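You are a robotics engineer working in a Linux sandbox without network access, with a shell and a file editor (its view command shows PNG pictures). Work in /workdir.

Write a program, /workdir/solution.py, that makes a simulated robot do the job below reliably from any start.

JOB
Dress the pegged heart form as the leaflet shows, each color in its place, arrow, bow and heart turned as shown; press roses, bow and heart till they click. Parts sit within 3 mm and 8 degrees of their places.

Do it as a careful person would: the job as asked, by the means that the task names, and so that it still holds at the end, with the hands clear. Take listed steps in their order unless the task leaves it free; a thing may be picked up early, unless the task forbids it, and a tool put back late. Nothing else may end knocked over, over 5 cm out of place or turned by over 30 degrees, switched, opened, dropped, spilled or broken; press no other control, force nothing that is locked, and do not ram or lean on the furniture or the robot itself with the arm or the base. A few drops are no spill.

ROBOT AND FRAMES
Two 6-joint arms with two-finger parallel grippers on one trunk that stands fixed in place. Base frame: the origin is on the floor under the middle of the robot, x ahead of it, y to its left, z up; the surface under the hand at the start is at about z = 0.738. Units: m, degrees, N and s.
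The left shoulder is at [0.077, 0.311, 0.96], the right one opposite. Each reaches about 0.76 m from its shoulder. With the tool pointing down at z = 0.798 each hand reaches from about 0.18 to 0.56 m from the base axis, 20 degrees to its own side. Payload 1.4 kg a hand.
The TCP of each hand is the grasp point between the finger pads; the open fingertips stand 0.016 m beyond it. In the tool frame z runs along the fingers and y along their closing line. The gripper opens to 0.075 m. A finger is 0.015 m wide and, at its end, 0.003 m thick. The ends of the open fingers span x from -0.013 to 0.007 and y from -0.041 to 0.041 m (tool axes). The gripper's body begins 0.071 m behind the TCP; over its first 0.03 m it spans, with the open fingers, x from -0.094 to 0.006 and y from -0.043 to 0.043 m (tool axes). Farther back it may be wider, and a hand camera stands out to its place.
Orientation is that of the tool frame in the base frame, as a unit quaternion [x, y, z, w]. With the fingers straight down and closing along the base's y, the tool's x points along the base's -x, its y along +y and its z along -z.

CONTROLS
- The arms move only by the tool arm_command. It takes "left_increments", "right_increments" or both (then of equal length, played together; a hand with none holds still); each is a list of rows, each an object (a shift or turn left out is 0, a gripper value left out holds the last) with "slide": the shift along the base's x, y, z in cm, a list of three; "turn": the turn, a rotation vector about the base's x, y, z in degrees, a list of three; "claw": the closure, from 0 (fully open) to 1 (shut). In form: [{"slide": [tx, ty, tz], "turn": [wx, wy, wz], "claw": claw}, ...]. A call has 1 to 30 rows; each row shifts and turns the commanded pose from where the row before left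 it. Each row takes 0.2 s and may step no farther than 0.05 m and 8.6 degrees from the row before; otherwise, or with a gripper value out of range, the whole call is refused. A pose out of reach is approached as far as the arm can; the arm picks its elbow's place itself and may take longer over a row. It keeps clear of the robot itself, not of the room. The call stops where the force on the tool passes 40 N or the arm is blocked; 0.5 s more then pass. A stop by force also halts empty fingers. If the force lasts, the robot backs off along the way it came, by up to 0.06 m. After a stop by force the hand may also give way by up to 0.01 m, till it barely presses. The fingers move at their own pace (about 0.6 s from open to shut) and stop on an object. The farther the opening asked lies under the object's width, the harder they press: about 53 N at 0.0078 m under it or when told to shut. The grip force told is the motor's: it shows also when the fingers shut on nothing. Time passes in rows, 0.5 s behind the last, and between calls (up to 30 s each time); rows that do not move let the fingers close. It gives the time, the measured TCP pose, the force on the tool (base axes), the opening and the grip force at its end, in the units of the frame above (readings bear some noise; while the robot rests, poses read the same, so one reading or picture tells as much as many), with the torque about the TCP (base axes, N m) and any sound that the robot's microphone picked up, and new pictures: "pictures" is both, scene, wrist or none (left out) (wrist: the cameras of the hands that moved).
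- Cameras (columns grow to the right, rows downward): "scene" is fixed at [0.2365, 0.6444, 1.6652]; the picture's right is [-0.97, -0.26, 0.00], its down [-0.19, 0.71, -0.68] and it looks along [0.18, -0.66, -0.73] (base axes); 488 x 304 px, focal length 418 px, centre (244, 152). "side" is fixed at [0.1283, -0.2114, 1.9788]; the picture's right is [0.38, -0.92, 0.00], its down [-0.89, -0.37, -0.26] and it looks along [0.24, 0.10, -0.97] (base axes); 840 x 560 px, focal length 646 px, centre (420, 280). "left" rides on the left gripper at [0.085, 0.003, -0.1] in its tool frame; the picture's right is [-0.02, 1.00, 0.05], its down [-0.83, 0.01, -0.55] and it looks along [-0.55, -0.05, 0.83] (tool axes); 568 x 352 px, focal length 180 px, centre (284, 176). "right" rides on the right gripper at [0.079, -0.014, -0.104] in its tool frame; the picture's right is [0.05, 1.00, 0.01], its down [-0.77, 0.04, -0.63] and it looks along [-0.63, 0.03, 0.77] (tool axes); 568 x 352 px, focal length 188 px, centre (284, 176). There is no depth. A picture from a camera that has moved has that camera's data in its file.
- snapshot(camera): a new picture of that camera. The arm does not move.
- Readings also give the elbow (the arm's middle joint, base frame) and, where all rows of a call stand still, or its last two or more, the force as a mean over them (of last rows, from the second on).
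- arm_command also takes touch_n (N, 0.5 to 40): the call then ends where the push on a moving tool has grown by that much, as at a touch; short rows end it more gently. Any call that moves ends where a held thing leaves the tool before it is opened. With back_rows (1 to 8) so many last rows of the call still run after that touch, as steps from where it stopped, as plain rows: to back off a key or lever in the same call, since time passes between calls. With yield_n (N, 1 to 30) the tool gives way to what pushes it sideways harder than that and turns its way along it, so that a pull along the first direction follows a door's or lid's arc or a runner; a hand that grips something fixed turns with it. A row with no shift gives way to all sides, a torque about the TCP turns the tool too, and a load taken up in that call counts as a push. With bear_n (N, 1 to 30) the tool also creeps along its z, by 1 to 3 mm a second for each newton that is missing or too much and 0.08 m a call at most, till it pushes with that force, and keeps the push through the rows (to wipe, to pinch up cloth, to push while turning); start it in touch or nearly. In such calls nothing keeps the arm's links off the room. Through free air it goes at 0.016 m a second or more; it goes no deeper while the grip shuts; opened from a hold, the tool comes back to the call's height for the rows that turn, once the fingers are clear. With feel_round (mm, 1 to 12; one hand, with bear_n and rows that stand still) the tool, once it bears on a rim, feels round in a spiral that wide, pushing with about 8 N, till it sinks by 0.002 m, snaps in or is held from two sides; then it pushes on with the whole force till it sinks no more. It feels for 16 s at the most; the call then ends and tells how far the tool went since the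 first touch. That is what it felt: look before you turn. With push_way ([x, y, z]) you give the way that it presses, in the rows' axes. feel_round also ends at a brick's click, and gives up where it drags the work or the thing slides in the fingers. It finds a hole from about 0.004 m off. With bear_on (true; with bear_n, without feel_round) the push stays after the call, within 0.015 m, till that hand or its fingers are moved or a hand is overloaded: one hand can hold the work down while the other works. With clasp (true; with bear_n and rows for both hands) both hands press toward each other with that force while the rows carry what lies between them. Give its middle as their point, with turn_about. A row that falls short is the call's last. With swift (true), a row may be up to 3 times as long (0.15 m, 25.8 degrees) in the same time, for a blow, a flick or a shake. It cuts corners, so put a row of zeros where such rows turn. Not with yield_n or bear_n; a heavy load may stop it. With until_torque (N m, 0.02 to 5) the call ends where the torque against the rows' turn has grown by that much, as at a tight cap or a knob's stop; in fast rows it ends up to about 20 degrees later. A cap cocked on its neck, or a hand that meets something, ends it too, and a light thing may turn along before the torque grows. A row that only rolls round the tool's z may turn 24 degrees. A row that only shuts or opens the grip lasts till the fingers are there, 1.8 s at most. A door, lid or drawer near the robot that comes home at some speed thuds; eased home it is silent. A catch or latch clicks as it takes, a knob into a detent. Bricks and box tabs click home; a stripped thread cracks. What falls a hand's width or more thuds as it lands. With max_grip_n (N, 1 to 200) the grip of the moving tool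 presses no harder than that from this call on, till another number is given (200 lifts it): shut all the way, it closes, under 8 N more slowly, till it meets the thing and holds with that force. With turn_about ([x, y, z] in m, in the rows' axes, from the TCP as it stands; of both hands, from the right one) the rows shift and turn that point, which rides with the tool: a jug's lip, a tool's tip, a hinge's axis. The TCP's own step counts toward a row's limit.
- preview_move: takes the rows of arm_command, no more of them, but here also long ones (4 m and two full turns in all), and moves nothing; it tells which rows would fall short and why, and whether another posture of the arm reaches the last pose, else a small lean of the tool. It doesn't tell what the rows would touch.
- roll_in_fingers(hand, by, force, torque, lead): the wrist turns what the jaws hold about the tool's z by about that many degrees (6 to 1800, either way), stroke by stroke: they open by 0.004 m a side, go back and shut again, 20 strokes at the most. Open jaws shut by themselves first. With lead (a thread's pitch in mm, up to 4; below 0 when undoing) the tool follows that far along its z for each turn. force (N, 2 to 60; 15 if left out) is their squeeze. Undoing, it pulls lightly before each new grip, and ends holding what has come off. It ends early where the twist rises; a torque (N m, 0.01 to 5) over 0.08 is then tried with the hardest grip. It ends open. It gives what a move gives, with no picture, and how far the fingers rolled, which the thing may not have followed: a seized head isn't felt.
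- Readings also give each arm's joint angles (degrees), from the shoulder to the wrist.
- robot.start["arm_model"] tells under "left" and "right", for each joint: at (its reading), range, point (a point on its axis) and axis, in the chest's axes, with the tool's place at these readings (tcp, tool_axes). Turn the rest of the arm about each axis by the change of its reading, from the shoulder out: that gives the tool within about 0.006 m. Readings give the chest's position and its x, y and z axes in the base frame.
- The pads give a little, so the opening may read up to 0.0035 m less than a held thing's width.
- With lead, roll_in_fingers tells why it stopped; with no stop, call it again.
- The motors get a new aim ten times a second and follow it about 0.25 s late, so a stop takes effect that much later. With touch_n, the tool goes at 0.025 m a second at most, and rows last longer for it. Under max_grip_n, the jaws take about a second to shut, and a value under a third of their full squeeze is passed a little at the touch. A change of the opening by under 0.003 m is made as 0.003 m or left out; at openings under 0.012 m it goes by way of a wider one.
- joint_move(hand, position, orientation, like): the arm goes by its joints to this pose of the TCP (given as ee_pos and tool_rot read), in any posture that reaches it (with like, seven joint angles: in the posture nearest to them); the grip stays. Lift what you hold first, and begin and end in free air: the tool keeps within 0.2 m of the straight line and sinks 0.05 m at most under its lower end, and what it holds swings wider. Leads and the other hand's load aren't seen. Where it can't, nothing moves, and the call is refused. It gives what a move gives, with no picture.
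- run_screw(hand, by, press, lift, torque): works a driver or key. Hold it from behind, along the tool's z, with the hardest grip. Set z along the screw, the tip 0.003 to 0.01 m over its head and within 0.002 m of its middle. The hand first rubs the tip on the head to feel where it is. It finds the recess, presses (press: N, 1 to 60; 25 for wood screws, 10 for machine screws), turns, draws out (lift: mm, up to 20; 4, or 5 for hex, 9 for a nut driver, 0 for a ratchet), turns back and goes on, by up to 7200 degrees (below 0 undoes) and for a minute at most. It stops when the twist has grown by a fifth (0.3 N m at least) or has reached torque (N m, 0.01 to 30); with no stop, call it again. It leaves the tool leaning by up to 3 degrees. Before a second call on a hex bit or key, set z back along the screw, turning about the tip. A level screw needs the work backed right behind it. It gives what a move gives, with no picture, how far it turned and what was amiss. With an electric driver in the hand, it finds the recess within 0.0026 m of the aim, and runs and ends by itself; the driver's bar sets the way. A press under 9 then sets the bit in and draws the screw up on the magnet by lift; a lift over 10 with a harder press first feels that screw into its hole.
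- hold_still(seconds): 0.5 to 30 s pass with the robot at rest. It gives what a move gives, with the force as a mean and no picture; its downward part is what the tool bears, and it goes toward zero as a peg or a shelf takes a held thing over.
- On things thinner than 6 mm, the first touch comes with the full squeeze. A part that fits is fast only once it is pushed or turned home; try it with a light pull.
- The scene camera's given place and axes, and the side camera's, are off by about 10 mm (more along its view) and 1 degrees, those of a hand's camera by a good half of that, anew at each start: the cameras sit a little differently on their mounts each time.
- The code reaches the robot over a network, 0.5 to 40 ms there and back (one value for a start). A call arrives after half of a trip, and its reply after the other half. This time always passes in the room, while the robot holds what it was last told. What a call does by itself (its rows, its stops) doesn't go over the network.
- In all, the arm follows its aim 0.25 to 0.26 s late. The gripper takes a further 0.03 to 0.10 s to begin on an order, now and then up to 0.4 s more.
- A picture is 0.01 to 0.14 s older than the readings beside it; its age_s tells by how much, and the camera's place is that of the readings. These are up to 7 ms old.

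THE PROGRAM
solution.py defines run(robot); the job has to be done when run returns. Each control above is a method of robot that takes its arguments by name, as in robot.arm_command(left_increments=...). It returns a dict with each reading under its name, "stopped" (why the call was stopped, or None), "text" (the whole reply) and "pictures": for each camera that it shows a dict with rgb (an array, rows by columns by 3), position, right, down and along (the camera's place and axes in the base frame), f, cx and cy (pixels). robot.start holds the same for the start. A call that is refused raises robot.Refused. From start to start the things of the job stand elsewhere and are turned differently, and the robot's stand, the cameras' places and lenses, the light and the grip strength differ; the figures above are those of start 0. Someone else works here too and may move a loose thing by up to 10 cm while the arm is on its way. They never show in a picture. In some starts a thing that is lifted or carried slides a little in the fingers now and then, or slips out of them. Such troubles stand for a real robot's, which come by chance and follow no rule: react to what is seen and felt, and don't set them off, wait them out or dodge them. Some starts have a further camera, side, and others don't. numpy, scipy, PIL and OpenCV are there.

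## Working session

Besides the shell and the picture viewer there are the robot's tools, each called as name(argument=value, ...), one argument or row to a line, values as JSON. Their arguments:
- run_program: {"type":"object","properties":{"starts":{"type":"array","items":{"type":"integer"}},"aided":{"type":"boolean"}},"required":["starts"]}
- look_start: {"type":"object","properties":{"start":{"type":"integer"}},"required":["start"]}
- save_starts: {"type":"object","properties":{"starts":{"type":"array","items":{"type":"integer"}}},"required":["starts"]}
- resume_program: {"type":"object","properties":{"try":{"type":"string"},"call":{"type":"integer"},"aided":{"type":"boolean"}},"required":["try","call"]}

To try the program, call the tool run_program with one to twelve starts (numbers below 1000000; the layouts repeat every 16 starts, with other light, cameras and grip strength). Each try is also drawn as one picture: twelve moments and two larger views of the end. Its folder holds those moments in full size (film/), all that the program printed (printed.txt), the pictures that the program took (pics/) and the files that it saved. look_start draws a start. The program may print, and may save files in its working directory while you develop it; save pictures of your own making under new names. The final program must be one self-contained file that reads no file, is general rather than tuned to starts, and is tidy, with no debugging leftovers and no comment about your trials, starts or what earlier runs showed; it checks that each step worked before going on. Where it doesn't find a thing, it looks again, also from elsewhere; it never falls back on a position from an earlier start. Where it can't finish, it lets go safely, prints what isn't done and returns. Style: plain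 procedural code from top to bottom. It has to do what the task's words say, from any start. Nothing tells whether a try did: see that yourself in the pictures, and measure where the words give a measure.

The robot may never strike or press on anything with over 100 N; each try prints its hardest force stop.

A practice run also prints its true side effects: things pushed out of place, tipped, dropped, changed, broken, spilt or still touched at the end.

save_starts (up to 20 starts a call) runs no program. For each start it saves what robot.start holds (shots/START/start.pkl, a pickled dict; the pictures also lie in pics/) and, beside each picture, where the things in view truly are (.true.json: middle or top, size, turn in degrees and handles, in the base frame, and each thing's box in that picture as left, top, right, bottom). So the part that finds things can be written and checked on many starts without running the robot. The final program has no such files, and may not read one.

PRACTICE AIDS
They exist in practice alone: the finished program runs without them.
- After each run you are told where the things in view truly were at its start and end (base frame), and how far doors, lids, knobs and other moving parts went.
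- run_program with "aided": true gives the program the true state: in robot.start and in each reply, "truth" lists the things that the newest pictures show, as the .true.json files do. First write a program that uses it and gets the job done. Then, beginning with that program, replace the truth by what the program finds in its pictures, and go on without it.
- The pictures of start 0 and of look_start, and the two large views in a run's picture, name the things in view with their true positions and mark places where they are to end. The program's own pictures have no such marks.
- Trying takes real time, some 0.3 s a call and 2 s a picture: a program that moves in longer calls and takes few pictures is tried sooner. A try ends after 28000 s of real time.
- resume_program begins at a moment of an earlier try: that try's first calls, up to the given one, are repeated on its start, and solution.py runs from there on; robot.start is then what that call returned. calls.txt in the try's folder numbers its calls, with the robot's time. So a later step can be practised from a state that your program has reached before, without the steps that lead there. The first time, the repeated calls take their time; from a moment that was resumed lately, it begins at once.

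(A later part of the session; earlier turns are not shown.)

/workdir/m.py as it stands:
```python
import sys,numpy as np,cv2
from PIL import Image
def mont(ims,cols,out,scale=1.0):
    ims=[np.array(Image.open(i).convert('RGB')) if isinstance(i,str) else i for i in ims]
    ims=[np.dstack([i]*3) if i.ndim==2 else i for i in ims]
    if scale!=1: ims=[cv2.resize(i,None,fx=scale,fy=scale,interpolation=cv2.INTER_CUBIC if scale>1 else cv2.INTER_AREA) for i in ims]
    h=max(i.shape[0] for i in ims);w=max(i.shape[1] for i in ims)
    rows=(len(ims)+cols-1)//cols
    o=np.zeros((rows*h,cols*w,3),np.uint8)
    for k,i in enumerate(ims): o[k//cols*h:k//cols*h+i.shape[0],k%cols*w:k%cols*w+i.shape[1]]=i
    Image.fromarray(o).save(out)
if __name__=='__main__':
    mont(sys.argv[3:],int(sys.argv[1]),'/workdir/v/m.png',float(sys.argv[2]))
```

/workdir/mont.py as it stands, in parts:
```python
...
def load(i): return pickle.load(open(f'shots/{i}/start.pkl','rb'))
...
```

View /workdir/v/m.png

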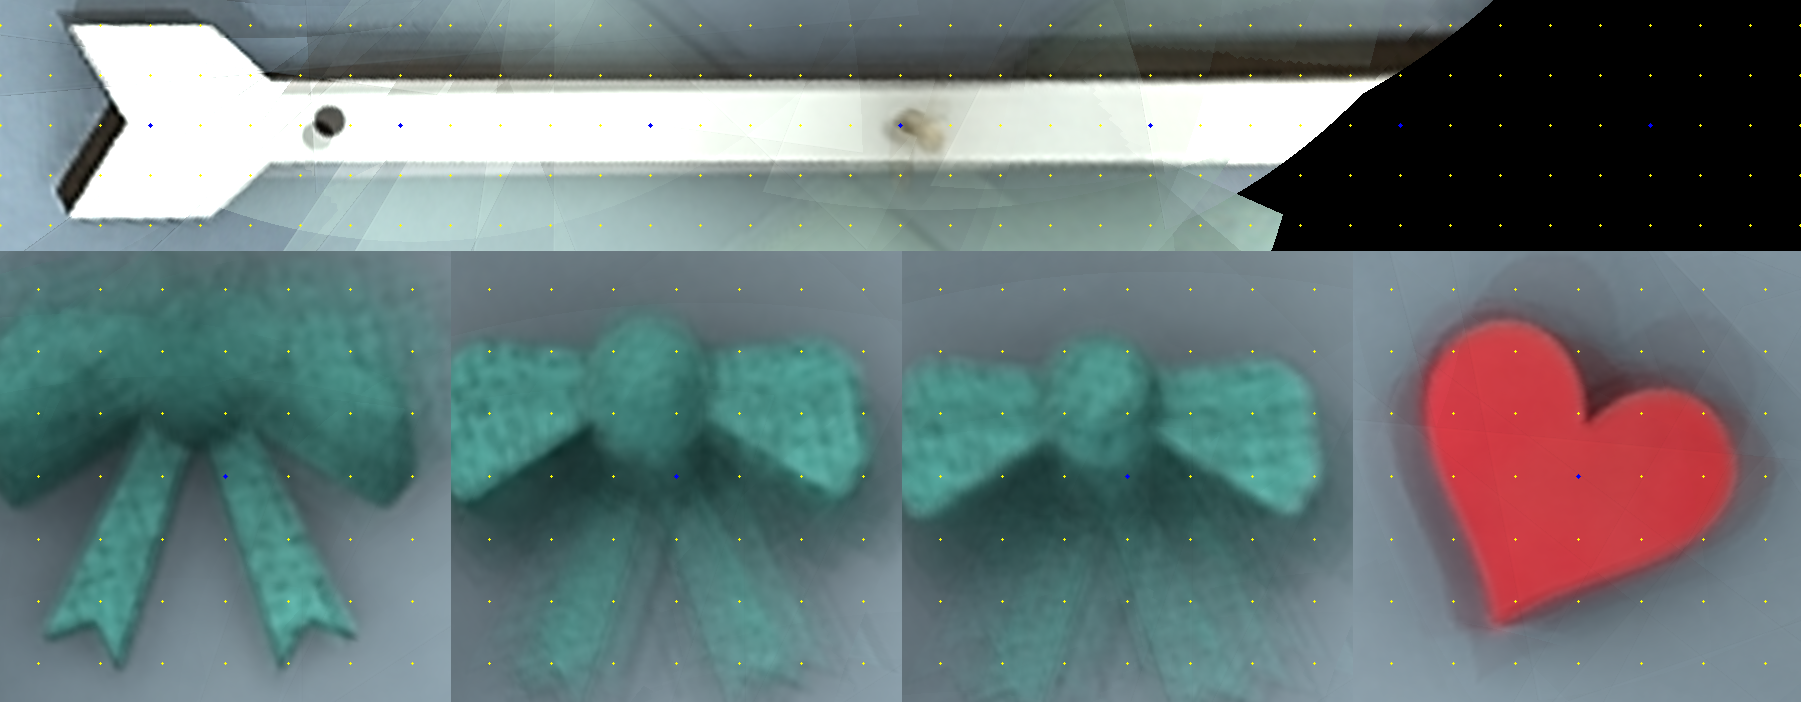

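```bash
cd /workdir; cat > src/10_base.py <<'E'
"""Dresses the pegged heart form with roses, arrow, bow and heart, as the leaflet shows.

Poses are 4 x 4 matrices in the base frame. Shapes are given in mm for a kit of nominal size;
the size of the kit at hand is measured.
"""
import itertools

import cv2
import numpy as np
from scipy.optimize import least_squares
from scipy.spatial.transform import Rotation

MM = 0.001
DEG = np.pi / 180
UP = np.array([0.0, 0.0, 1.0])
DOWN = np.diag([-1.0, 1.0, -1.0])
inv = np.linalg.inv
norm = np.linalg.norm


# ---------------------------------------------------------------- geometry

def spin(axis, angle):
    """Rotation matrix about the x (0), y (1) or z (2) axis."""
    c, s = np.cos(angle), np.sin(angle)
    if axis == 0:
        return np.array([[1, 0, 0], [0, c, -s], [0, s, c]])
    if axis == 1:
        return np.array([[c, 0, s], [0, 1, 0], [-s, 0, c]])
    return np.array([[c, -s, 0], [s, c, 0], [0, 0, 1]])


def frame(point, rotation=np.eye(3)):
    pose = np.eye(4)
    pose[:3, :3] = rotation
    pose[:3, 3] = point
    return pose


def rotation_of(vector):
    return cv2.Rodrigues(np.array(vector, float))[0]


def vector_of(rotation):
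    return Rotation.from_matrix(rotation).as_rotvec()


def twist(change):
    """Pose from a shift and a rotation vector."""
    return frame(change[:3], rotation_of(change[3:6]))


def nudged(pose, change):
    """The pose shifted along, and turned about its own origin round, the base axes."""
    return frame(pose[:3, 3] + change[:3], rotation_of(change[3:6]) @ pose[:3, :3])


def between(start, end):
    """The change that nudges one pose to another."""
    return np.r_[end[:3, 3] - start[:3, 3], vector_of(end[:3, :3] @ start[:3, :3].T)]


def raised(pose, height):
    return frame(pose[:3, 3] + height * UP, pose[:3, :3])


def carry(pose, points):
    return np.asarray(points) @ pose[:3, :3].T + pose[:3, 3]


def heading(pose):
    return np.arctan2(pose[1, 0], pose[0, 0])


def lean(pose):
    return np.arccos(np.clip(pose[2, 2], -1, 1))


def wrap(angle):
    return (angle + np.pi) % (2 * np.pi) - np.pi


def unit(vectors):
    return vectors / (norm(vectors, axis=-1, keepdims=True) + 1e-12)


def jacobian(function, x, step=1e-5):
    value = function(x)
    return value, np.array([(function(x + step * e) - value) / step for e in np.eye(len(x))]).T


def circle(radius, centre=(0, 0), count=24):
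    angles = np.arange(count) * 2 * np.pi / count
    return np.c_[np.cos(angles), np.sin(angles)] * radius + centre


def layers(outline, *heights):
    """Copies of a flat outline at the given heights."""
    return np.vstack([np.c_[outline, np.full(len(outline), float(z))] for z in heights])

E
cat > src/20_arm.py <<'E'

# ---------------------------------------------------------------- arms

LINKS = np.array([[0, 0, 0], [20, 0, 0], [0, 0, 264], [245, 0, 60], [0, 0, -74], [0, 0, 0]]) * MM
AXES = (2, 1, 1, 1, 0, 2)
WRIST_TO_TCP = np.array([44, 0, 166.3]) * MM
LOWEST = np.array([-140, -88, -72, -178, -88, -118]) * DEG
HIGHEST = np.array([140, 118, 85, -2, 88, 118]) * DEG
FRICTION = np.array([0.35, 1.05, 1.1, 0.8, 0.5, 0.6]) * DEG        # by how much a joint trails its aim
BACKLASH = np.array([0.17, 0.09, 0.03, 0.05, 0.12, 0.07]) * DEG    # by how much a link trails its motor
FLEX = np.array([0, 0.06, 0.15, 0.3, 0.17, 0]) * DEG               # per N m of the arm's own weight
OPENING = 75 * MM


def chain(arm, joints):
    """Tool pose, joint places and joint axes of the ideal arm."""
    point, rotation, places, axes = arm["base"], np.eye(3), [], []
    for link, axis, angle in zip(LINKS, AXES, joints):
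        point = point + rotation @ link
        rotation = rotation @ spin(axis, angle)
        places.append(point)
        axes.append(rotation[:, axis])
    rotation = rotation @ DOWN
    return frame(point + rotation @ WRIST_TO_TCP, rotation), np.array(places), np.array(axes)


def stance_of(arm, pose):
    """A tool pose as the arm's swing, the wrist's reach and height, and its pitch, yaw and roll."""
    wrist = pose[:3, 3] - pose[:3, :3] @ WRIST_TO_TCP - arm["base"]
    swing = np.arctan2(wrist[1], wrist[0])
    m = spin(2, -swing) @ pose[:3, :3] @ DOWN
    pitch = np.arctan2(m[0, 2], m[2, 2])
    reach = np.hypot(wrist[0], wrist[1]) - LINKS[1, 0] - LINKS[4, 2] * np.sin(pitch)
    height = wrist[2] - LINKS[4, 2] * np.cos(pitch)
    return np.array([swing, reach, height, pitch, -np.arcsin(np.clip(m[1, 2], -1, 1)), np.arctan2(m[1, 0], m[1, 1])])


def joints_of(stance):
    """Joint angles of a stance; out of reach, those of the arm stretched toward it."""
    swing, reach, height, pitch, yaw, roll = stance
    upper, fore = LINKS[2, 2], np.hypot(LINKS[3, 0], LINKS[3, 2])
    bend = np.arccos(np.clip((reach ** 2 + height ** 2 - upper ** 2 - fore ** 2) / (2 * upper * fore), -1, 1))
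    shoulder = np.arctan2(reach, height) - np.arctan2(fore * np.sin(bend), upper + fore * np.cos(bend))
    elbow = bend - np.arctan2(LINKS[3, 0], LINKS[3, 2])
    return np.array([swing, shoulder, elbow, pitch - shoulder - elbow, yaw, roll])


def joint_room(joints):
    """How far the joint nearest to an end of its range is from it."""
    return min((joints - LOWEST).min(), (HIGHEST - joints).min())


def weight_torques(arm, joints):
    pose, places, axes = chain(arm, joints)
    middles = np.vstack([(places[1:4] + places[2:5]) / 2, places[4] + 0.055 * pose[:3, 2]])
    borne = np.array([1.3, 1.0, 0.45, 1.0]) * 9.8 * (np.arange(6)[:, None] <= np.array([1, 2, 3, 5]))
    lever = borne @ middles - borne.sum(1)[:, None] * places
    return axes[:, 1] * lever[:, 0] - axes[:, 0] * lever[:, 1]


def joint_errors(arm, joints, slack, errors):
    return errors[:6] + (FLEX + np.r_[0, errors[9:13], 0]) * weight_torques(arm, joints) - BACKLASH * slack


def true_pose(arm, joints, slack=0.0, errors=None):
    """Where the tool truly is at these readings, by the arm's measured errors."""
    errors = arm["errors"] if errors is None else errors
    pose = chain(arm, joints + joint_errors(arm, joints, slack, errors))[0]
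    pose[:3, 3] += errors[6:9]
    return pose


def readings_for(arm, pose):
    """The joint readings at which the tool truly has this pose."""
    joints = joints_of(stance_of(arm, frame(pose[:3, 3] - arm["errors"][6:9], pose[:3, :3])))
    return joints - joint_errors(arm, joints, 0.0, arm["errors"])


def motion_matrix(arm, joints, point):
    """Shift of a point that rides with the tool, and the tool's turn, for a turn of each joint."""
    _, places, axes = chain(arm, joints)
    return np.vstack([np.cross(axes, point - places).T, axes.T])


def take_readings(arm, reply):
    name = arm["name"]
    signs = [-1, 1, 1, 1, 1, 1] if name == "left" else [1, 1, 1, 1, -1, -1]
    joints = (np.delete(reply[name + "_joint angles"], 2) - [0, 0, 90, 90, 90, 0]) * DEG * signs
    read = frame(reply[name + "_ee_pos"], Rotation.from_quat(reply[name + "_tool_rot"]).as_matrix())
    pose = chain(arm, joints)[0]
    weights = np.repeat([5.0, 0.5], 3)
    system = np.vstack([weights[:, None] * motion_matrix(arm, joints, pose[:3, 3]), np.eye(6)])
    joints = joints + np.linalg.lstsq(system, np.r_[weights * between(pose, read), np.zeros(6)], rcond=None)[0]
    arm["slack"] = np.clip(arm["slack"] + (joints - arm.get("joints", joints)) / BACKLASH, -1, 1)
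    arm.update(joints=joints, width=reply[name + "_gripper_width"], force=np.array(reply[name + "_ft_force"]))
    arm["pose"] = true_pose(arm, joints, arm["slack"])
    arm["picture"] = reply.get("pictures", {}).get(name)
    arm["clicks"] += "click" in reply["text"].lower()


def new_arm(robot, name):
    start = robot.start
    foot = start["arm_model"][name]["point"][0]
    arm = dict(robot=robot, name=name, side=1 if name == "left" else -1, errors=np.zeros(13), slack=np.zeros(6),
               base=np.array(start["chest position"]) + [foot[0], foot[1], 0], clicks=0, load=None)
    take_readings(arm, start)
    picture = arm["picture"]
    axes = Rotation.from_matrix(np.array([picture["right"], picture["down"], picture["along"]]).T).as_matrix()
    arm["mount"] = inv(chain(arm, arm["joints"])[0]) @ frame(picture["position"], axes)
    arm["aim"] = arm["joints"].copy()
    return arm


def rows_for(arm, aims):
    """Rows that take the commanded pose through these joint aims."""
    rows, last = [], arm["aim"]
    for aim in aims:
        for count in itertools.count(1):
            poses = [chain(arm, last + (aim - last) * i / count)[0] for i in range(count + 1)]
            steps = [between(a, b) for a, b in zip(poses, poses[1:])]
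            if all(norm(step[:3]) < 0.048 and norm(step[3:]) < 8.4 * DEG for step in steps):
                break
        rows += [dict(slide=(step[:3] * 100).tolist(), turn=(step[3:] / DEG).tolist()) for step in steps]
        last = aim
    return rows


def command(arm, aims, width=None, rest=0, picture=False, **options):
    """Plays joint aims, then rests for some rows. Tells why the robot stopped, if it did."""
    aims = [np.clip(aim, LOWEST + 0.3 * DEG, HIGHEST - 0.3 * DEG) for aim in aims]
    rows = rows_for(arm, aims) + [{} for _ in range(rest)]
    if width is not None:
        rows[0]["claw"] = float(np.clip(1 - width / OPENING, 0, 1))
    for first in range(0, len(rows), 30):
        if picture and first + 30 >= len(rows):
            options["pictures"] = "wrist"
        reply = arm["robot"].arm_command(**{arm["name"] + "_increments": rows[first:first + 30]}, **options)
        take_readings(arm, reply)
        if reply["stopped"]:
            arm["aim"] = arm["joints"].copy()
            arm["aim lost"] = True
            return reply["stopped"]
    if aims:
        arm["aim"] = aims[-1]
    return None


def reset_aim(arm):
    """Makes the commanded pose known again after a stop or a detour. Needs free air."""
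    aim = np.clip(arm["joints"], LOWEST + DEG, HIGHEST - DEG)
    pose = chain(arm, aim)[0]
    try:
        take_readings(arm, arm["robot"].joint_move(hand=arm["name"], position=pose[:3, 3].tolist(),
                                                   orientation=Rotation.from_matrix(pose[:3, :3]).as_quat().tolist()))
        arm["aim lost"] = False
    except arm["robot"].Refused:
        arm["aim lost"] = True
    arm["aim"] = aim


def follow(arm, path, **options):
    """Goes through joint readings, aiming each joint ahead by what its friction holds back."""
    aims, last, lead = [], arm["joints"], np.clip(arm["aim"] - arm["joints"], -FRICTION, FRICTION)
    for joints in path:
        lead = np.where(np.abs(joints - last) > 0.05 * DEG, FRICTION * np.sign(joints - last), 0.8 * lead)
        aims.append(joints + lead)
        last = joints
    return command(arm, aims, **options)


def glide(arm, goal, step=0.012, **options):
    """Takes the tool along a straight line."""
    start = arm["pose"]
    change = between(start, goal)
    count = int(max(norm(change[:3]) / step, norm(change[3:]) / (5 * DEG))) + 1
    return follow(arm, [readings_for(arm, nudged(start, change * (i + 1) / count)) for i in range(count)], **options)

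E
cat > src/30_vision.py <<'E'

# ---------------------------------------------------------------- pictures

def project(view, points, camera=None):
    camera = view["camera"] if camera is None else camera
    local = (np.asarray(points) - camera[:3, 3]) @ camera[:3, :3]
    return local[..., :2] / np.maximum(local[..., 2:], 5 * MM) * view["f"] + view["centre"]


def rays(view, pixels):
    flat = (np.asarray(pixels, float) - view["centre"]) / view["f"]
    return np.concatenate([flat, np.ones_like(flat[..., :1])], -1) @ view["camera"][:3, :3].T


def on_level(view, pixels, height):
    """Where the rays through these pixels meet a level plane."""
    eye, ways = view["camera"][:3, 3], rays(view, pixels)
    return eye + ways * (height - eye[2]) / np.minimum(ways[..., 2:], -1e-3)


def sample(image, pixels):
    """The image's values at these pixels; zero outside it."""
    pixels = np.asarray(pixels, np.float32)
    if not pixels.size:
        return np.zeros(pixels.shape[:-1] + image.shape[2:])
    values = cv2.remap(image, pixels.reshape(len(pixels), -1, 2), None, cv2.INTER_LINEAR)
    return values.reshape(pixels.shape[:-1] + image.shape[2:])


def cover(view, pieces, margin=0):
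    """Mask of what convex pieces, given by their corners, hide in the picture."""
    mask = np.zeros(view["rgb"].shape[:2], np.uint8)
    for piece in pieces:
        if ((piece - view["camera"][:3, 3]) @ view["camera"][:3, 2]).max() > 0.02:
            corners = np.clip(project(view, piece), -2000, 2000)
            cv2.fillConvexPoly(mask, cv2.convexHull(np.int32(np.round(corners * 8))), 1, shift=3)
    return cv2.dilate(mask, np.ones((2 * margin + 1,) * 2, np.uint8)) > 0


def gripper_pieces(arm):
    """The gripper as convex pieces in the tool frame."""
    half = arm["width"] / MM / 2
    tip = np.array([[8, 0, 14], [8, 2, 14], [-8, 0, 15], [-45, 0, -31], [8, 7, -15], [8, 0, -23]])
    root = np.array([[8, 7, -15], [8, 0, -15], [8, 25, -55], [8, 25, -72], [8, 0, -72], [-45, 0, -31],
                     [-68, 0, -65], [-68, 25, -72]])
    pieces = [(piece + [0, half, 0]) * [1, side, 1] for piece in (tip, root) for side in (1, -1)]
    pieces.append(np.array(list(itertools.product((7, -20), (-22 - half, 38 - half), (-65, -78)))))
    pieces.append(np.array(list(itertools.product((-6, -80), (-52, 52), (-71, -113)))
                           + list(itertools.product((-14, -80), (-32, 32), (-170,)))))
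    return [piece * [1, -arm["side"], 1] * MM for piece in pieces]


def place_view(view, arm):
    """Sets the camera's pose, and the part of the picture that the gripper leaves free."""
    view["tool"] = true_pose(arm, view["joints"], view["slack"])
    view["camera"] = view["tool"] @ arm["mount"]
    free = ~cover(view, [carry(view["tool"], piece) for piece in view["gripper"]], 2)
    view["free"] = np.pad(free[2:-2, 2:-2], 2).astype(np.float32)


def look(arm):
    """The hand camera's picture at the present pose."""
    if arm["picture"] is None:
        command(arm, [], rest=1, picture=True)
    picture, arm["picture"] = arm["picture"], None
    view = dict(rgb=picture["rgb"], f=picture["f"], centre=np.array([picture["cx"], picture["cy"]]) - 0.5,
                hand=arm["name"], joints=arm["joints"], slack=arm["slack"], width=arm["width"],
                gripper=gripper_pieces(arm), balance=arm.setdefault("balance", np.ones(3, np.float32)), maps={})
    place_view(view, arm)
    return view


TINTS = {"green": (-0.6, 1, -0.4), "warm": (1, 0, -1), "red": (1, -0.5, -0.5), "teal": (-1, 0.6, 0.4)}


def tint(view, name):
    """Map of how strongly each pixel has a colour, whatever the brightness of the light."""
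    if name not in view["maps"]:
        rgb = cv2.GaussianBlur(view["rgb"] * view["balance"], (0, 0), 0.6)
        grey = rgb.mean(2)
        if name == "dark":
            values = -np.log(grey + 40)
        elif name == "dark green":
            values = tint(view, "green") - 0.5 * grey / (cv2.GaussianBlur(grey, (0, 0), 8) + 10)
        elif name == "pale":
            values = tint(view, "red") + 0.5 * grey / (cv2.GaussianBlur(grey, (0, 0), 12) + 10)
        else:
            values = rgb @ np.float32(TINTS[name]) / (cv2.GaussianBlur(grey, (0, 0), 4) + 10)
        view["maps"][name] = values.astype(np.float32)
    return view["maps"][name]


def find_edges(view, name, pixels, normals, reach):
    """Along each normal, the pixel where the map falls most steeply, and by how much it falls."""
    if not len(pixels):
        return pixels, np.zeros(0)
    offsets = np.arange(-reach - 1.5, reach + 1.6, 0.5)
    values = sample(tint(view, name), pixels[:, None] + offsets[:, None] * normals[:, None])
    falls, offsets = (values[:, :-4] + values[:, 1:-3] - values[:, 3:-1] - values[:, 4:]) / 2, offsets[2:-2]
    peaks = (falls[:, 1:-1] >= falls[:, :-2]) & (falls[:, 1:-1] >= falls[:, 2:])
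    best = np.argmax(peaks * falls[:, 1:-1] * (1 - 0.4 * (offsets[1:-1] / (reach + 0.5)) ** 2), 1)
    each = np.arange(len(best))
    before, at, after = falls[each, best], falls[each, best + 1], falls[each, best + 2]
    offset = offsets[best + 1] + np.clip(0.25 * (after - before) / np.maximum(2 * at - before - after, 1e-9), -0.5, 0.5)
    return pixels + offset[:, None] * normals, at * peaks[each, best]


def picture_normals(view, points, tangents):
    """Pixels of edge points, and there the direction to the right of the edge."""
    pixels = project(view, points)
    along = unit(project(view, points + 0.1 * MM * unit(tangents)) - pixels)
    return pixels, np.c_[-along[:, 1], along[:, 0]]


def robust_step(misses, x, spread, noise):
    """Improves x so that the misses (pixels) vanish, disregarding outliers; x is held to zero by its spread.

    Gives x and the information matrix of the misses."""
    value, slope = jacobian(misses, x)
    slope, scaled, step = slope * spread, x / spread, np.zeros(len(x))
    for width in (4 * noise, 2 * noise, noise, noise):
        weights = 1 / (width ** 2 + (value + slope @ step) ** 2)
        information = slope.T @ (weights[:, None] * slope)
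        step = -np.linalg.solve(information + np.eye(len(x)), slope.T @ (weights * value) + scaled)
    return x + step * spread, information / np.outer(spread, spread)


def silhouette(view, pieces, pose, spacing=2.0):
    """Points on the visible outline of convex pieces: for each piece its map's name, the points, their normals."""
    hulls = []
    for name, corners in pieces:
        placed = carry(pose, corners)
        depth = (placed - view["camera"][:3, 3]) @ view["camera"][:3, 2]
        if depth.min() > 0.02:
            pixels = project(view, placed)
            order = cv2.convexHull(pixels.astype(np.float32), returnPoints=False)[:, 0]
            sides = np.roll(pixels[order], -1, 0) - pixels[order]
            hulls.append(dict(name=name, corners=corners[order], pixels=pixels[order], lengths=norm(sides, axis=1),
                              normals=unit(np.c_[sides[:, 1], -sides[:, 0]]),
                              distance=norm(placed.mean(0) - view["camera"][:3, 3])))
    outlines = []
    for hull in hulls:
        ends = np.cumsum(hull["lengths"])
        along = np.arange(spacing / 2, ends[-1], max(spacing, ends[-1] / 150))
        side = np.searchsorted(ends, along)
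        share = ((ends[side] - along) / hull["lengths"][side])[:, None]
        points = share * hull["corners"][side] + (1 - share) * np.roll(hull["corners"], -1, 0)[side]
        normals = hull["normals"][side]
        outside = project(view, carry(pose, points)) + 1.5 * normals
        seen = np.ones(len(points), bool)
        for other in hulls:
            if other is not hull and (other["name"] == hull["name"] or other["distance"] < hull["distance"]):
                seen &= (outside @ other["normals"].T - (other["pixels"] * other["normals"]).sum(1)).max(1) > 0
        outlines.append((hull["name"], points[seen], normals[seen]))
    return outlines

E
cat > src/15_shapes.py <<'E'

# ---------------------------------------------------------------- the kit

# The form's frame lies in its top face, with y from the tip to the lobes. Leaves (x, y, slant) and pegs
# run anticlockwise from the tip.
RIGHT_LEAVES = np.array([[20.1, -100.6, -31.3], [60.3, -60.4, -59.2], [99.9, -19.5, -29.6], [125.2, 28.2, -26.5],
                         [117.4, 79.4, 43.6], [77.2, 112.1, 58.0], [25.5, 109.5, -52.4]])
LEAVES = np.vstack([RIGHT_LEAVES, RIGHT_LEAVES[::-1] * [-1, 1, -1]])
RIGHT_PEGS = np.array([[0, -120.6], [40.2, -80.4], [80.3, -40.3], [119, 0.5], [131, 55], [103.6, 103], [50.7, 120.3], [0, 97.5]])
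PEGS = np.vstack([RIGHT_PEGS, RIGHT_PEGS[6:0:-1] * [-1, 1]])
PEG_RADIUS, PEG_HEIGHT, FORM_HEIGHT = 2.5, 10, 20
LOBE_CENTRE, LOBE_RADIUS, HALF_BAND = np.array([54.9, 43.4]), 77.1, 22.0


def band_line(offset, sweep=115, length=0.98):
    """Points and outward normals along the form's band, that far outside its middle line."""
    angles = np.linspace(-45, sweep, 16) * DEG
    normals = np.c_[np.cos(angles), np.sin(angles)]
    points = LOBE_CENTRE + normals * (LOBE_RADIUS + offset)
    run = np.linspace(0.05, length, 14)[:, None] * (LOBE_CENTRE[0] + LOBE_RADIUS * normals[0, 0])
    points, normals = np.vstack([points, points[0] - run]), np.vstack([normals, normals[0] + 0 * run])
    return np.vstack([points, points * [-1, 1]]), np.vstack([normals, normals * [-1, 1]])


def form_edges():
    """The edges in the form's top face: for each kind its map's name, points and outward normals."""
    t = np.linspace(-0.75, 0.75, 6)
    points, normals = [], []
    for (x, y, slant), side in itertools.product(LEAVES, (1, -1)):
        turn = spin(2, slant * DEG)[:2, :2]
        points.append(np.c_[16.5 * t, side * 7 * (1 - t * t)] @ turn.T + [x, y])
        normals.append(unit(np.c_[14 * t / 16.5, side + 0 * t]) @ turn.T)
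    outer, inner = band_line(HALF_BAND), band_line(-HALF_BAND, 125, 0.85)
    return [("green", layers(np.vstack(points), 0), layers(np.vstack(normals), 0)),
            ("warm", layers(np.vstack([outer[0], inner[0]]), 0), layers(np.vstack([outer[1], -inner[1]]), 0))]


FORM_EDGES = form_edges()

E
cat > build.py <<'E'
import glob,sys
def source(extra=()):
    return ''.join(open(f).read() for f in sorted(glob.glob('/workdir/src/*.py'))+list(extra))
if __name__=='__main__':
    open('/workdir/lib.py','w').write(source())
    if sys.argv[1:]!=['lib']: open('/workdir/solution.py','w').write(source(sys.argv[1:]).rstrip()+'\n')
E
python3 build.py lib; cat > c3.py <<'E'
# shape fits
from lib import *
import pickle,sys
from m import mont
np.set_printoptions(precision=2,suppress=True,linewidth=200)
def mk(c,T,mask): return dict(rgb=c['rgb'],f=c['f'],centre=np.array([c['cx'],c['cy']])-.5,camera=T,free=np.pad(1-mask[3:-3,3:-3],3).astype(np.float32),balance=np.ones(3,np.float32),maps={})
def fit(shape,Z,obs,dof,its=(4,3,2,2,1.5,1.5),zs=3.):
    # obs: list of [pose,scale,views]
    Z=np.array(Z,float);Z0=Z.copy();n=len(Z)
    for reach in its:
        H=np.eye(n)/zs**2;b=(Z-Z0)/zs**2;A=[]
        S0=shape(Z);S1=[shape(Z+e*.01) for e in np.eye(n)]
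        for o in obs:
            k=o[1]*MM;R=[];JZ=[];JX=[]
            big=[(nm,np.hstack([c*k]+[(s[i][1]-c)/.01*k for s in S1])) for i,(nm,c) in enumerate(S0)]
            for v in o[2]:
                import lib; oc=lib.carry; lib.carry=lambda T,P:oc(T,np.asarray(P)[...,:3]); sil=silhouette(v,big,o[0]); lib.carry=oc
                for nm,P,N in sil:
                    if not len(P):continue
                    uv=project(v,carry(o[0],P[:,:3]));e,g=find_edges(v,nm,uv,N,reach);ok=(g>.06)&(sample(v['free'],uv[:,None]+N[:,None]*np.array([-2,2])[:,None]).min(1)>.9)
                    P,N,e=P[ok],N[ok],e[ok];f=lambda T,Q:((project(v,carry(T,Q))-e)*N).sum(1);r=f(o[0],P[:,:3]);R.append(r)
                    JZ.append(np.array([(f(o[0],P[:,:3]+.01*P[:,3+3*j:6+3*j])-r)/.01 for j in range(n)]).T);JX.append(np.array([(f(nudged(o[0],d*1e-5),P[:,:3])-r)/1e-5 for d in np.eye(6)]).T*dof)
            if not R:continue
            r=np.concatenate(R);w=1/np.sqrt((reach/4)**2+r*r);JZ=np.vstack(JZ)*w[:,None];JX=np.vstack(JX)*w[:,None];A+=list(abs(r));r=r*w
            K=np.linalg.solve(JX.T@JX+np.eye(6),JX.T);H+=JZ.T@JZ-JZ.T@JX@K@JZ;b+=JZ.T@(r-JX@(K@r));o[3:]=[K@r,K@JZ]
        d=-np.linalg.solve(H,b);Z+=d
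        for o in obs:
            if len(o)>3:o[0]=nudged(o[0],-(o[3]+o[4]@d)*dof)
    print(Z,'med',np.median(A),len(A));return Z
def show(shape,Z,obs,n,half):
    L=[]
    for o in obs:
        for v in o[2]:
            pcs=[(a,c*o[1]*MM) for a,c in shape(Z)];s=silhouette(v,pcs,o[0])
            if not s:continue
            uv=np.vstack([project(v,carry(o[0],p)) for _,p,_ in s]);c=uv.mean(0);h=np.abs(uv-c).max()*1.2+3
            if sample(v['free'],uv[:,None]).mean()<.9:continue
            im=cv2.warpAffine(v['rgb'],np.array([[h/110,0,c[0]-h],[0,h/110,c[1]-h]]),(220,220),flags=cv2.INTER_CUBIC|cv2.WARP_INVERSE_MAP)
            for u in (uv-c+h)*110/h: im[int(u[1]+.5),int(u[0]+.5)]=(255,255,0)
            L.append((h,im))
    L.sort(key=lambda l:-l[0]);return [l[1] for l in L[:2*n:2]]
if __name__=='__main__':
  ims=[]
  _,FV=pickle.load(open('fviews.pkl','rb'));FV=[mk(v['c'],v['T'],v['mask']) for v in FV if v['tag']=='form'][::2]
  def peg(Z): return [('dark green',layers(circle(Z[2*i+2*(i>7)*(14-2*i)+2]*0+Z[0],Z[2:].reshape(8,2)[min(i,14-i)]*[1 if i<8 else -1,1]),0,Z[1])) for i in range(14)]
  Z=fit(peg,np.r_[2.5,10,RIGHT_PEGS.ravel()],[[np.eye(4),1,FV]],np.zeros(6),(2,1.5,1.5));del FV
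  W=pickle.load(open('wviews.pkl','rb'))
  def obs(name,off,dy=0,ok=lambda t:t['tilt']<1,md=.25):
    O={}
    for v in W:
        for t in v['truth']:
            if t['name'].endswith(name) and ok(t) and norm(t['centre']-v['T'][:3,3])<md:
                T=frame(t['centre'],spin(2,t['yaw']*DEG)@spin(0,t['tilt']*DEG))@frame([off[0]*MM*v['s'],off[1]*MM*v['s'],-t['size'][2]/2],spin(2,dy*DEG))
                if t['tilt']<1: T[2,3]=v['F'][2,3]-.02*v['s']-(.0087 if T[2,3]<v['F'][2,3]-.025 else 0)
                v.setdefault('v',mk(v['c'],v['T'],v['mask']));O.setdefault((v['st'],v['h'],round(t['yaw'])),[T,v['s'],[]])[2].append(v['v'])
    return list(O.values())
  D=np.array([.01,.01,0,0,0,.2])
  def heart(Z): return [('red',layers(np.vstack([circle(Z[0],(s*Z[1],7)),[[0,Z[2]]]]),0,Z[3])) for s in(1,-1)]
  O=obs('on heart',(-2,1),-24.3);Z=fit(heart,[12.7,12,-28,15],O,D);ims+=show(heart,Z,O,6,0)
  def bow(Z):
    L=Z[:10].reshape(5,2);T=Z[10:20].reshape(5,2);o=[('teal',np.vstack([layers(circle(Z[20]),0,Z[21]),layers(circle(Z[22]),22)]))]
    for s in(1,-1): o+=[('teal',layers(L*[s,1],Z[23],Z[24])),('teal',layers(T[[0,1,2,4]]*[s,1],Z[25],Z[26])),('teal',layers(T[[0,2,3,4]]*[s,1],Z[25],Z[26]))]
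    return o
  O=obs('bow',(-4,12.5));Z=fit(bow,[8,4,28,8,34,-4,29,-17,8,-4, 7,-6,25,-38,17,-36,13,-43,1,-7, 10,17,6,3,18,0,2.5],O,D,zs=.5);ims+=show(bow,Z,O,8,0)
  def arrow(Z):
    xs=np.linspace(-Z[4],Z[6],9)
    return [('pale',layers([[a,Z[0]],[b+.01,Z[0]],[a,-Z[0]],[b+.01,-Z[0]]],Z[9])) for a,b in zip(xs,xs[1:])]+[('pale',layers(np.array([[-Z[1],0],[-Z[2],Z[5]],[-Z[3],Z[5]],[-Z[4],Z[0]],[-Z[4],0]])*[1,s],Z[9])) for s in(1,-1)]+[('pale',layers([[Z[6],Z[7]],[Z[6],-Z[7]],[Z[8],0]],Z[9]))]
  def arrow2(Z): return arrow(Z)+[('dark',layers(circle(Z[10],(s*Z[11],0)),Z[9]+.001)) for s in(1,-1)]
  O=obs('arrow',(1,0),md=.4);Z=fit(arrow2,[8,156,168,139,127,20,132,21,167,12,3,115.5],O,D,(6,4,3,2,2,1.5));ims+=show(arrow2,Z,O,2,0)
  def rose(Z): return [('dark green',layers(circle(Z[0]),0,Z[1])),('pale',np.vstack([layers(circle(Z[2]),Z[1]),layers(circle(Z[3]),Z[4]),layers(circle(Z[5]),Z[6]),layers(circle(Z[7]),38)]))]
  O=obs('rose',(0,0),ok=lambda t:t['tilt'] in(0,180),md=.2);Z=fit(rose,[11.5,13,10,21,28,16,34,7],O,D*[1,1,0,0,0,0]);ims+=show(rose,Z,O,8,0)
  mont(ims,8,'v/m.png')
E
time python3 c3.py
```

```text
[   2.26    8.18   -0.04 -120.63   40.18  -80.44   80.37  -40.24  119.25    1.08  131.17   55.3   103.56  103.48   50.84  120.76   -0.04   98.35] med 0.13573662936590214 9111
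[ 12.48  13.1  -25.83  15.23] med 0.4297753944990525 1715
[  7.89   5.81  29.52   7.08  34.52  -4.27  29.65 -17.67   8.01  -3.99   9.61  -8.18  24.99 -39.05  16.63 -36.03  13.1  -43.78   2.09 -10.81  10.45  16.51   6.4   -0.28  16.47   1.28   2.16] med 0.3919878378509738 5040
[  8.2  156.36 168.26 139.73 127.76  19.36 132.18  20.15 168.19  11.72   2.64 115.97] med 0.3329924941062783 6707
[11.54 14.13 11.49 21.7  28.59 17.57 33.17  7.  ] med 0.7350886389609221 5588
real	0m15.027s
user	0m16.645s
sys	0m1.380s
```

View /workdir/v/m.png

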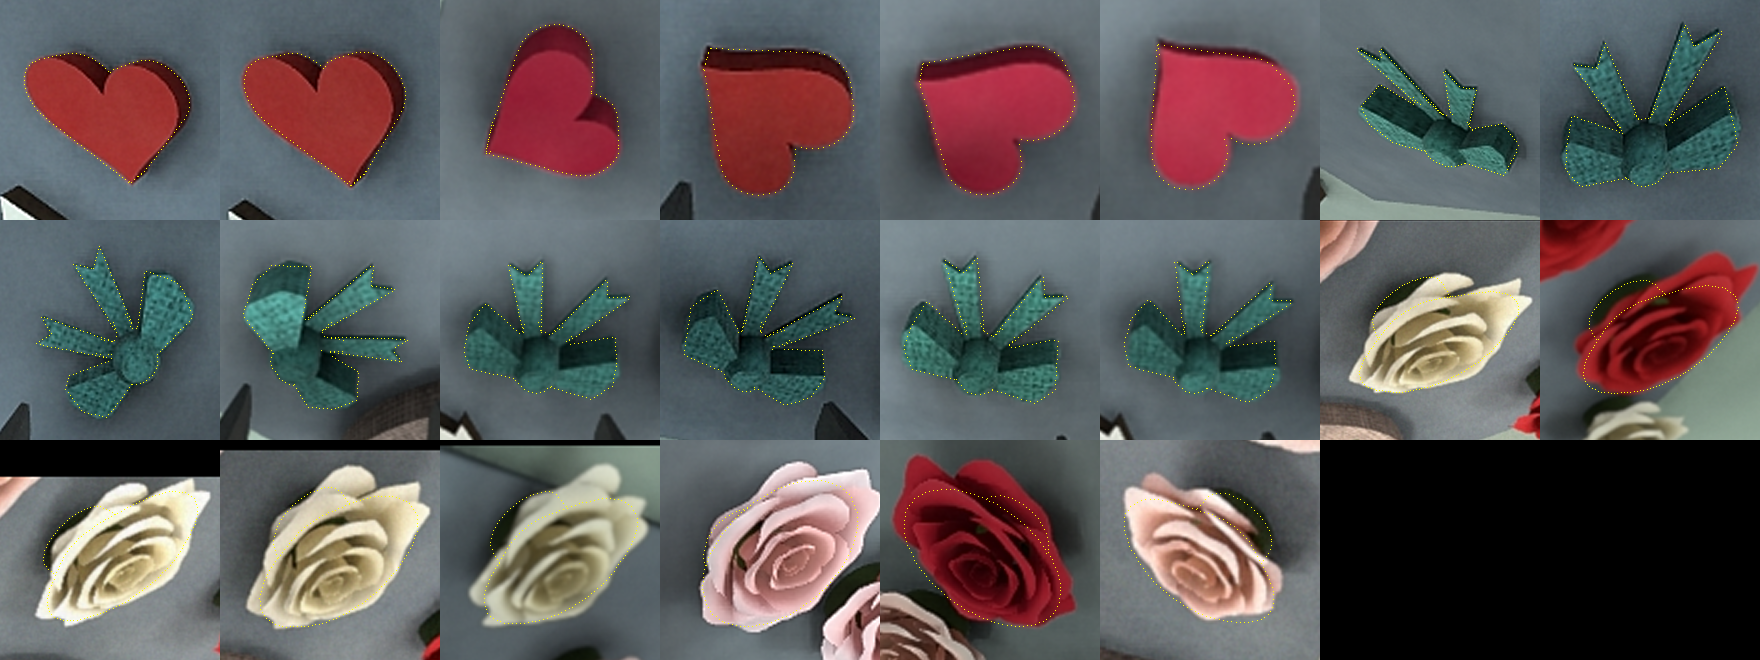

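```bash
cd /workdir; cat > c4.py <<'E'
from c3 import *
src=open('c3.py').read();import textwrap;exec(textwrap.dedent(src[src.index("  W=pickle.load(open('wviews"):src.index("  def heart")]))
A=np.arange(-120,181,30)*DEG
from scipy.interpolate import CubicSpline
def lobe(Z):
    a=np.arange(-120,181,15)*DEG;r=CubicSpline(A,Z[:11])(a);return np.c_[12.5+r*np.cos(a),7+r*np.sin(a)]
def heart(Z): return [('red',layers(np.vstack([lobe(Z),[[Z[11],-18],[0,-18]]])*[s,1],Z[13],Z[14])) for s in(1,-1)]+[('red',layers([[Z[11],-18],[-Z[11],-18],[0,Z[12]],[0,0]],Z[13],Z[14]))]
O=obs('on heart',(-2,1),-24.3,md=.3);Z=fit(heart,[12.7]*11+[6,-26,0,15],O,D,zs=.5);print(lobe(Z).round(1).tolist())
_,FV=pickle.load(open('fviews.pkl','rb'));H=[]
for v in FV[::2]:
    v=mk(v['c'],v['T'],v['mask']);_,P,N=FORM_EDGES[1];P=(P-[0,0,20])*MM;w=unit(v['camera'][:3,3]-P);uv,n=picture_normals(v,P,np.cross(UP,N))
    e,g=find_edges(v,'warm',uv,n,4);dz=((project(v,P+UP*MM)-uv)*n).sum(1);ok=((w*N).sum(1)>.4)&(g>.05)&(sample(v['free'],uv[:,None])[:,0]>.9)&(abs(dz)>.5);H+=list((((e-uv)*n).sum(1)/dz)[ok])
print('form bottom',np.percentile(H,[25,50,75])-20)
E
python3 c4.py
cat > src/40_calib.py <<'E'

# ---------------------------------------------------------------- measuring the robot against the form

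# Outline of the right hand's shut fingers, and of the slide that rides with the first, in the tool frame.
FINGER_LINES = [
    (-1, [[6.3, -23.2, -70.8], [7.1, -22.6, -55.1], [8.7, -20.5, -50.9], [8.4, -6.0, -16.0], [8.1, -4.4, -6.0],
          [8.2, -1.3, 10.8], [6.2, 0.5, 13.0]], 0),
    (1, [[6.1, 0.4, 13.3], [7.9, 1.9, 10.9], [7.8, 4.9, -6.0], [7.9, 6.6, -15.6], [8.1, 21.4, -51.4],
         [7.9, 23.6, -56.5], [7.7, 23.8, -63.2]], 0),
    (-1, [[6.2, 0.5, 13.0], [-7.8, 0.2, 13.1], [-37.8, -0.1, -34.9]], 60),
    (1, [[-45.1, 2.1, -30.7], [-6.1, 0.5, 13.8], [6.1, 0.4, 13.3]], 60),
    (-1, [[6.8, 4.4, -65.4], [6.7, 34.4, -65.7]], 60)]


def finger_edges(arm, width):
    """Points on the fingers' outline at this opening, and the outline's direction there."""
    points, tangents = [], []
    for side, corners, seen_from in FINGER_LINES:
        corners = np.array(corners) + [0, side * width / MM / 2, 0]
        for a, b in zip(corners, corners[1:]) if width >= (seen_from - 5) * MM else ():
            count = int(np.clip(norm(b - a) / 3, 2, 8))
            points += [a + (b - a) * (i + 0.5) / count for i in range(count)]
            tangents += [b - a] * count
    mirror = np.array([1, -arm["side"], 1]) * MM
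    return points * mirror, tangents * mirror * arm["side"]


def measure_mount(arm, views):
    """Finds how the camera sits on the hand from the fingers' outline, open and shut."""
    blends = []
    for group in ([v for v in views if v["width"] > 0.07], [v for v in views if v["width"] < 0.003]):
        if group:
            blends.append(dict(group[0], rgb=np.mean([v["rgb"] for v in group], 0, np.float32), maps={},
                               width=np.mean([v["width"] for v in group])))
    change, spread = np.zeros(6), np.array([4 * MM, 4 * MM, 10 * MM, 0.7 * DEG, 0.7 * DEG, 0.7 * DEG])
    for reach in (30, 20, 12, 12, 6, 3, 2, 2):
        matches = []
        for view in blends:
            view["camera"] = arm["mount"] @ twist(change)
            points, tangents = finger_edges(arm, view["width"])
            pixels, normals = picture_normals(view, points, tangents)
            found, fall = find_edges(view, "dark", pixels, normals, reach)
            matches.append((view, points, found, normals * (fall > 0.12)[:, None]))

        def misses(x):
            return np.concatenate([((project(view, points, arm["mount"] @ twist(x)) - found) * normals).sum(1)
                                   for view, points, found, normals in matches])
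        change = robust_step(misses, change, spread, max(0.3, reach / 6))[0]
    arm["mount"] = arm["mount"] @ twist(change)


def spot_form(view, height):
    """Searches a picture for the ring of leaves. Gives the pose of a form of nominal size, or None."""
    green = tint(view, "green")
    blobs = (green - cv2.blur(green, (25, 25)) > 0.07) & (view["free"] > 0) & (green > 0.12)
    _, _, stats, centres = cv2.connectedComponentsWithStats(blobs.astype(np.uint8), connectivity=4)
    ways = on_level(view, centres, height) - view["camera"][:3, 3]
    areas = stats[:, 4] * (ways @ view["camera"][:3, 2]) ** 3 / view["f"] ** 2 / np.abs(ways[:, 2]) / MM ** 2
    likely = (areas > 110) & (areas < 650) & (stats[:, 4] > 6) & (norm(ways, axis=1) < 0.65)
    centres, spots = centres[likely], (ways[likely] + view["camera"][:3, 3])[:, :2] @ [1, 1j]
    leaves = layers(LEAVES[:, :2], 0) * MM
    ring, guesses = leaves[:, :2] @ [1, 1j], []
    for (a, b), skip in itertools.product(itertools.permutations(spots, 2), (1, 2)):
        if 0.04 * skip < abs(b - a) < 0.08 * skip:
            turn = (b - a) / (np.roll(ring, -skip) - ring)
            gaps = np.abs((a + turn[:, None] * (ring - ring[:, None]))[..., None] - spots)
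            scores = np.exp(-(gaps.min(2) / 0.014) ** 2).sum(1) * (np.abs(np.log(np.abs(turn))) < 0.3)
            guesses += [(scores[i], gaps[i]) for i in np.argsort(-scores)[:2]]
    best, best_score = None, 6.0
    for _, gaps in sorted(guesses, key=lambda guess: -guess[0])[:12]:
        paired, partner = gaps.min(1) < 0.015, gaps.argmin(1)
        if paired.sum() < 4:
            continue
        turn, middle = np.linalg.lstsq(np.c_[ring, np.ones(14)][paired], spots[partner[paired]], rcond=None)[0]
        pose, change = frame([middle.real, middle.imag, height], spin(2, np.angle(turn))), np.zeros(6)
        for _ in range(4):
            def misses(x):
                return (project(view, carry(nudged(pose, x), leaves)) - centres[partner])[paired].ravel()
            change = robust_step(misses, change, np.repeat([0.04, 0.1], 3), 1.5)[0]
            gaps = norm(project(view, carry(nudged(pose, change), leaves))[:, None] - centres, axis=2)
            paired, partner = gaps.min(1) < 5, gaps.argmin(1)
        score = np.exp(-(gaps.min(1) / 2.5) ** 2).sum()
        if score > best_score and lean(nudged(pose, change)) < 15 * DEG:
            best, best_score = nudged(pose, change), score
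    return best


def fit_form(view, pose, scale, spread, reaches, free=None):
    """Lays the form's edges on a picture, by moving the camera against it.

    Gives the form's pose, the information matrix of the camera's pose, and how many edge points fit of how many."""
    free = view["free"] if free is None else free
    camera, change = inv(pose) @ view["camera"], np.zeros(6)
    for reach in reaches:
        local, matches, tried = dict(view, camera=camera @ twist(change)), [], 0
        for name, points, outward in FORM_EDGES:
            points = points * scale * MM
            pixels, normals = picture_normals(local, points, np.cross(UP, outward))
            seen = sample(free, pixels[:, None])[:, 0] > 0.9
            if name == "warm":
                seen &= ((local["camera"][:3, 3] - points) * outward).sum(1) < 0
            found, fall = find_edges(view, name, pixels, normals, reach)
            matches.append(np.c_[points, found, normals][seen & (fall > 0.07)])
            tried += seen.sum()
        points, found, normals = np.hsplit(np.vstack(matches), [3, 5])

        def misses(x):
            return ((project(view, points, camera @ twist(x)) - found) * normals).sum(1)
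        change, information = robust_step(misses, change, spread, max(0.4, reach / 5))
    return view["camera"] @ inv(camera @ twist(change)), information, (np.abs(misses(change)) < 0.7).sum(), tried


def sight_form(view, world):
    """Notes in a view where its picture shows the form, taking the form to be of nominal size."""
    loose = np.repeat([0.03, 0.1], 3)
    guess = spot_form(view, world["form"][2, 3])
    if guess is not None:
        pose, information, fitting, tried = fit_form(view, guess, 1.0, loose, (4, 2, 1.5))
        if fitting >= max(60, 0.6 * tried):
            doubt = 2 * inv(information + np.diag(loose ** -2)) + np.diag(np.repeat([0.5 * MM, 0.06 * DEG], 3) ** 2)
            view["sighting"] = (inv(pose) @ view["camera"], np.linalg.cholesky(inv(doubt)).T)
    return "sighting" in view


def calibrate(world, views):
    """Finds the form's pose and size and both arms' errors from all pictures that show the form."""
    arms, seen = world["arms"], [view for view in views if "sighting" in view]
    spread = np.r_[np.array([1, 1, 1.5, 3, 2, 4]) * DEG, [8 * MM] * 3, np.array([0.03, 0.12, 0.18, 0.1]) * DEG]
    guess = seen[-1]["camera"] @ inv(seen[-1]["sighting"][0])

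    def unpack(x):
        form = frame(guess[:3, 3] + 0.1 * x[:3], spin(2, heading(guess) + x[3]))
        return form, 1 + 0.06 * x[4], {"left": x[5:18] * spread, "right": x[18:] * spread}

    def misses(x):
        form, scale, errors = unpack(x)
        rows = [x]
        for view in seen:
            arm, (camera, weights) = arms[view["hand"]], view["sighting"]
            by_joints = true_pose(arm, view["joints"], view["slack"], errors[arm["name"]]) @ arm["mount"]
            off = inv(form @ frame(camera[:3, 3] * scale, camera[:3, :3])) @ by_joints
            miss = weights @ np.r_[off[:3, 3], off[2, 1], off[0, 2], off[1, 0]]
            rows.append(miss / (1 + miss @ miss / 50) ** 0.25)
        return np.concatenate(rows)
    result = least_squares(misses, np.zeros(31), method="lm", ftol=1e-4)
    world["form"], world["scale"], errors = unpack(result.x)
    world["board"] = world["form"][2, 3] - FORM_HEIGHT * MM * world["scale"]
    for name, arm in arms.items():
        arm["errors"] = errors[name]
        arm["pose"] = true_pose(arm, arm["joints"], arm["slack"])
    for view in views:
        place_view(view, arms[view["hand"]])
    return np.median(np.abs(result.fun[31:]))

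E
sed -i 's/^RIGHT_PEGS = .*/RIGHT_PEGS = np.array([[0, -120.6], [40.2, -80.4], [80.4, -40.2], [119.3, 1.1], [131.2, 55.3], [103.6, 103.5],\n                       [50.8, 120.8], [0, 98.4]])/' src/15_shapes.py
cat > dev.py <<'E'

# ---- development only
import pickle as _pk, time as _time
np.set_printoptions(precision=2,suppress=True,linewidth=200)
class Rec:
    def __init__(s,robot):
        s.r=robot;s.start=robot.start;s.Refused=robot.Refused;s.f=open('calls.pkl','wb');s.last=robot.start;s.n=0;s.t=robot.start.get('t',0);s.put('start',{},robot.start)
    def put(s,name,k,r):
        r=dict(r);r['pictures']={a:dict(b,rgb=cv2.imencode('.png',b['rgb'],[cv2.IMWRITE_PNG_COMPRESSION,1])[1]) for a,b in r.get('pictures',{}).items()}
        _pk.dump((name,k,r),s.f);s.f.flush()
    def __getattr__(s,name):
        def f(**k):
            try: r=getattr(s.r,name)(**k)
            except s.Refused as e:
                s.put(name,k,{'refused':str(e)});note('REFUSED',name,str(e)[:200]);raise
            s.n+=1;s.put(name,k,r);s.last=r;s.t=r.get('t',s.t)
            x=[l for l in r['text'].split('\n') if not l.startswith(('t:','left_','right_','chest','left joints','right joints'))]
            if name!='preview_move' and (x or r['stopped']): note('  reply:',r['stopped'],x)
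            return r
        return f
_log=open('log.txt','w');_R=[None]
def note(*a):
    print(f'[{_R[0].n} {_R[0].t:.0f}]' if _R[0] else '',*[round(float(x),4) if isinstance(x,(float,np.floating)) else x for x in a],file=_log,flush=True)
def wrap_robot(robot):
    _R[0]=Rec(robot);return _R[0]
def things(name): return [t for t in _R[0].last.get('truth',[]) if t['name'].endswith(name)]
def tool_at(p,yaw,tilt): return frame(p,spin(2,yaw*DEG)@spin(1,-tilt*DEG)@DOWN)
E
cat > e1.py <<'E'
def run(robot):
    robot=wrap_robot(robot);A={h:new_arm(robot,h) for h in('left','right')}
    def go(a,q,**k):
        s0,s1=[stance_of(a,chain(a,x)[0]) for x in(a['joints'],q)];n=int(np.abs(q-a['joints']).max()/(5*DEG))+1
        follow(a,[joints_of(s0+(s1-s0)*(i+1)/n) for i in range(n)],**k)
    L,R=A['left'],A['right']
    go(L,readings_for(L,tool_at([.25,.5,.97],45,0)))
    go(R,readings_for(R,tool_at([.42,-.3,.92],0,0)))
    rg=np.random.default_rng(0);out=[]
    while len(out)<500:
        p=rg.uniform([.05,-.65,.77],[.35,.2,.93]);az=np.arctan2(p[1]+.3,p[0]-.06)/DEG
        T=tool_at(p,az+rg.uniform(-120,120),rg.uniform(-25,30));q=readings_for(R,T)
        if joint_room(q)<2*DEG or norm(p[:2]-[.06,-.3])<.11: continue
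        s0,s1=[stance_of(R,chain(R,x)[0]) for x in(R['aim'],q)];Q=[joints_of(s0+(s1-s0)*i/6) for i in range(7)];P=[chain(R,x)[0] for x in Q]
        r=robot.preview_move(right_increments=[dict(slide=list(between(a,b)[:3]*100),turn=list(between(a,b)[3:]/DEG)) for a,b in zip(P,P[1:])])
        out.append((q,r['text']))
    _pk.dump(out,open('probe.pkl','wb'))
    go(R,readings_for(R,tool_at([.38,-.1,.88],0,0)),picture=True)
    go(L,readings_for(L,tool_at([.33,.1,.99],-90,50)),picture=True,rest=2)
    go(R,readings_for(R,tool_at([.38,-.15,.88],-70,0)),picture=True)
    command(L,[],rest=1,picture=True)
E
python3 build.py dev.py e1.py
```

```text
[ 12.72  12.55  13.7   12.75  12.99  13.23  13.48  13.19  12.52  12.11  12.59   6.03 -25.6    0.66  15.11] med 0.32279609143732807 2297
[[6.1, -4.0], [9.4, -4.7], [12.5, -5.6], [15.9, -5.9], [19.3, -4.9], [21.9, -2.4], [23.5, 0.6], [24.8, 3.7], [25.5, 7.0], [25.2, 10.4], [24.0, 13.6], [22.0, 16.5], [19.2, 18.7], [16.0, 20.0], [12.5, 20.2], [9.2, 19.4], [6.2, 17.8], [3.8, 15.7], [2.0, 13.1], [0.7, 10.2], [-0.1, 7.0]]
form bottom [-19.58 -19.3  -19.02]
```

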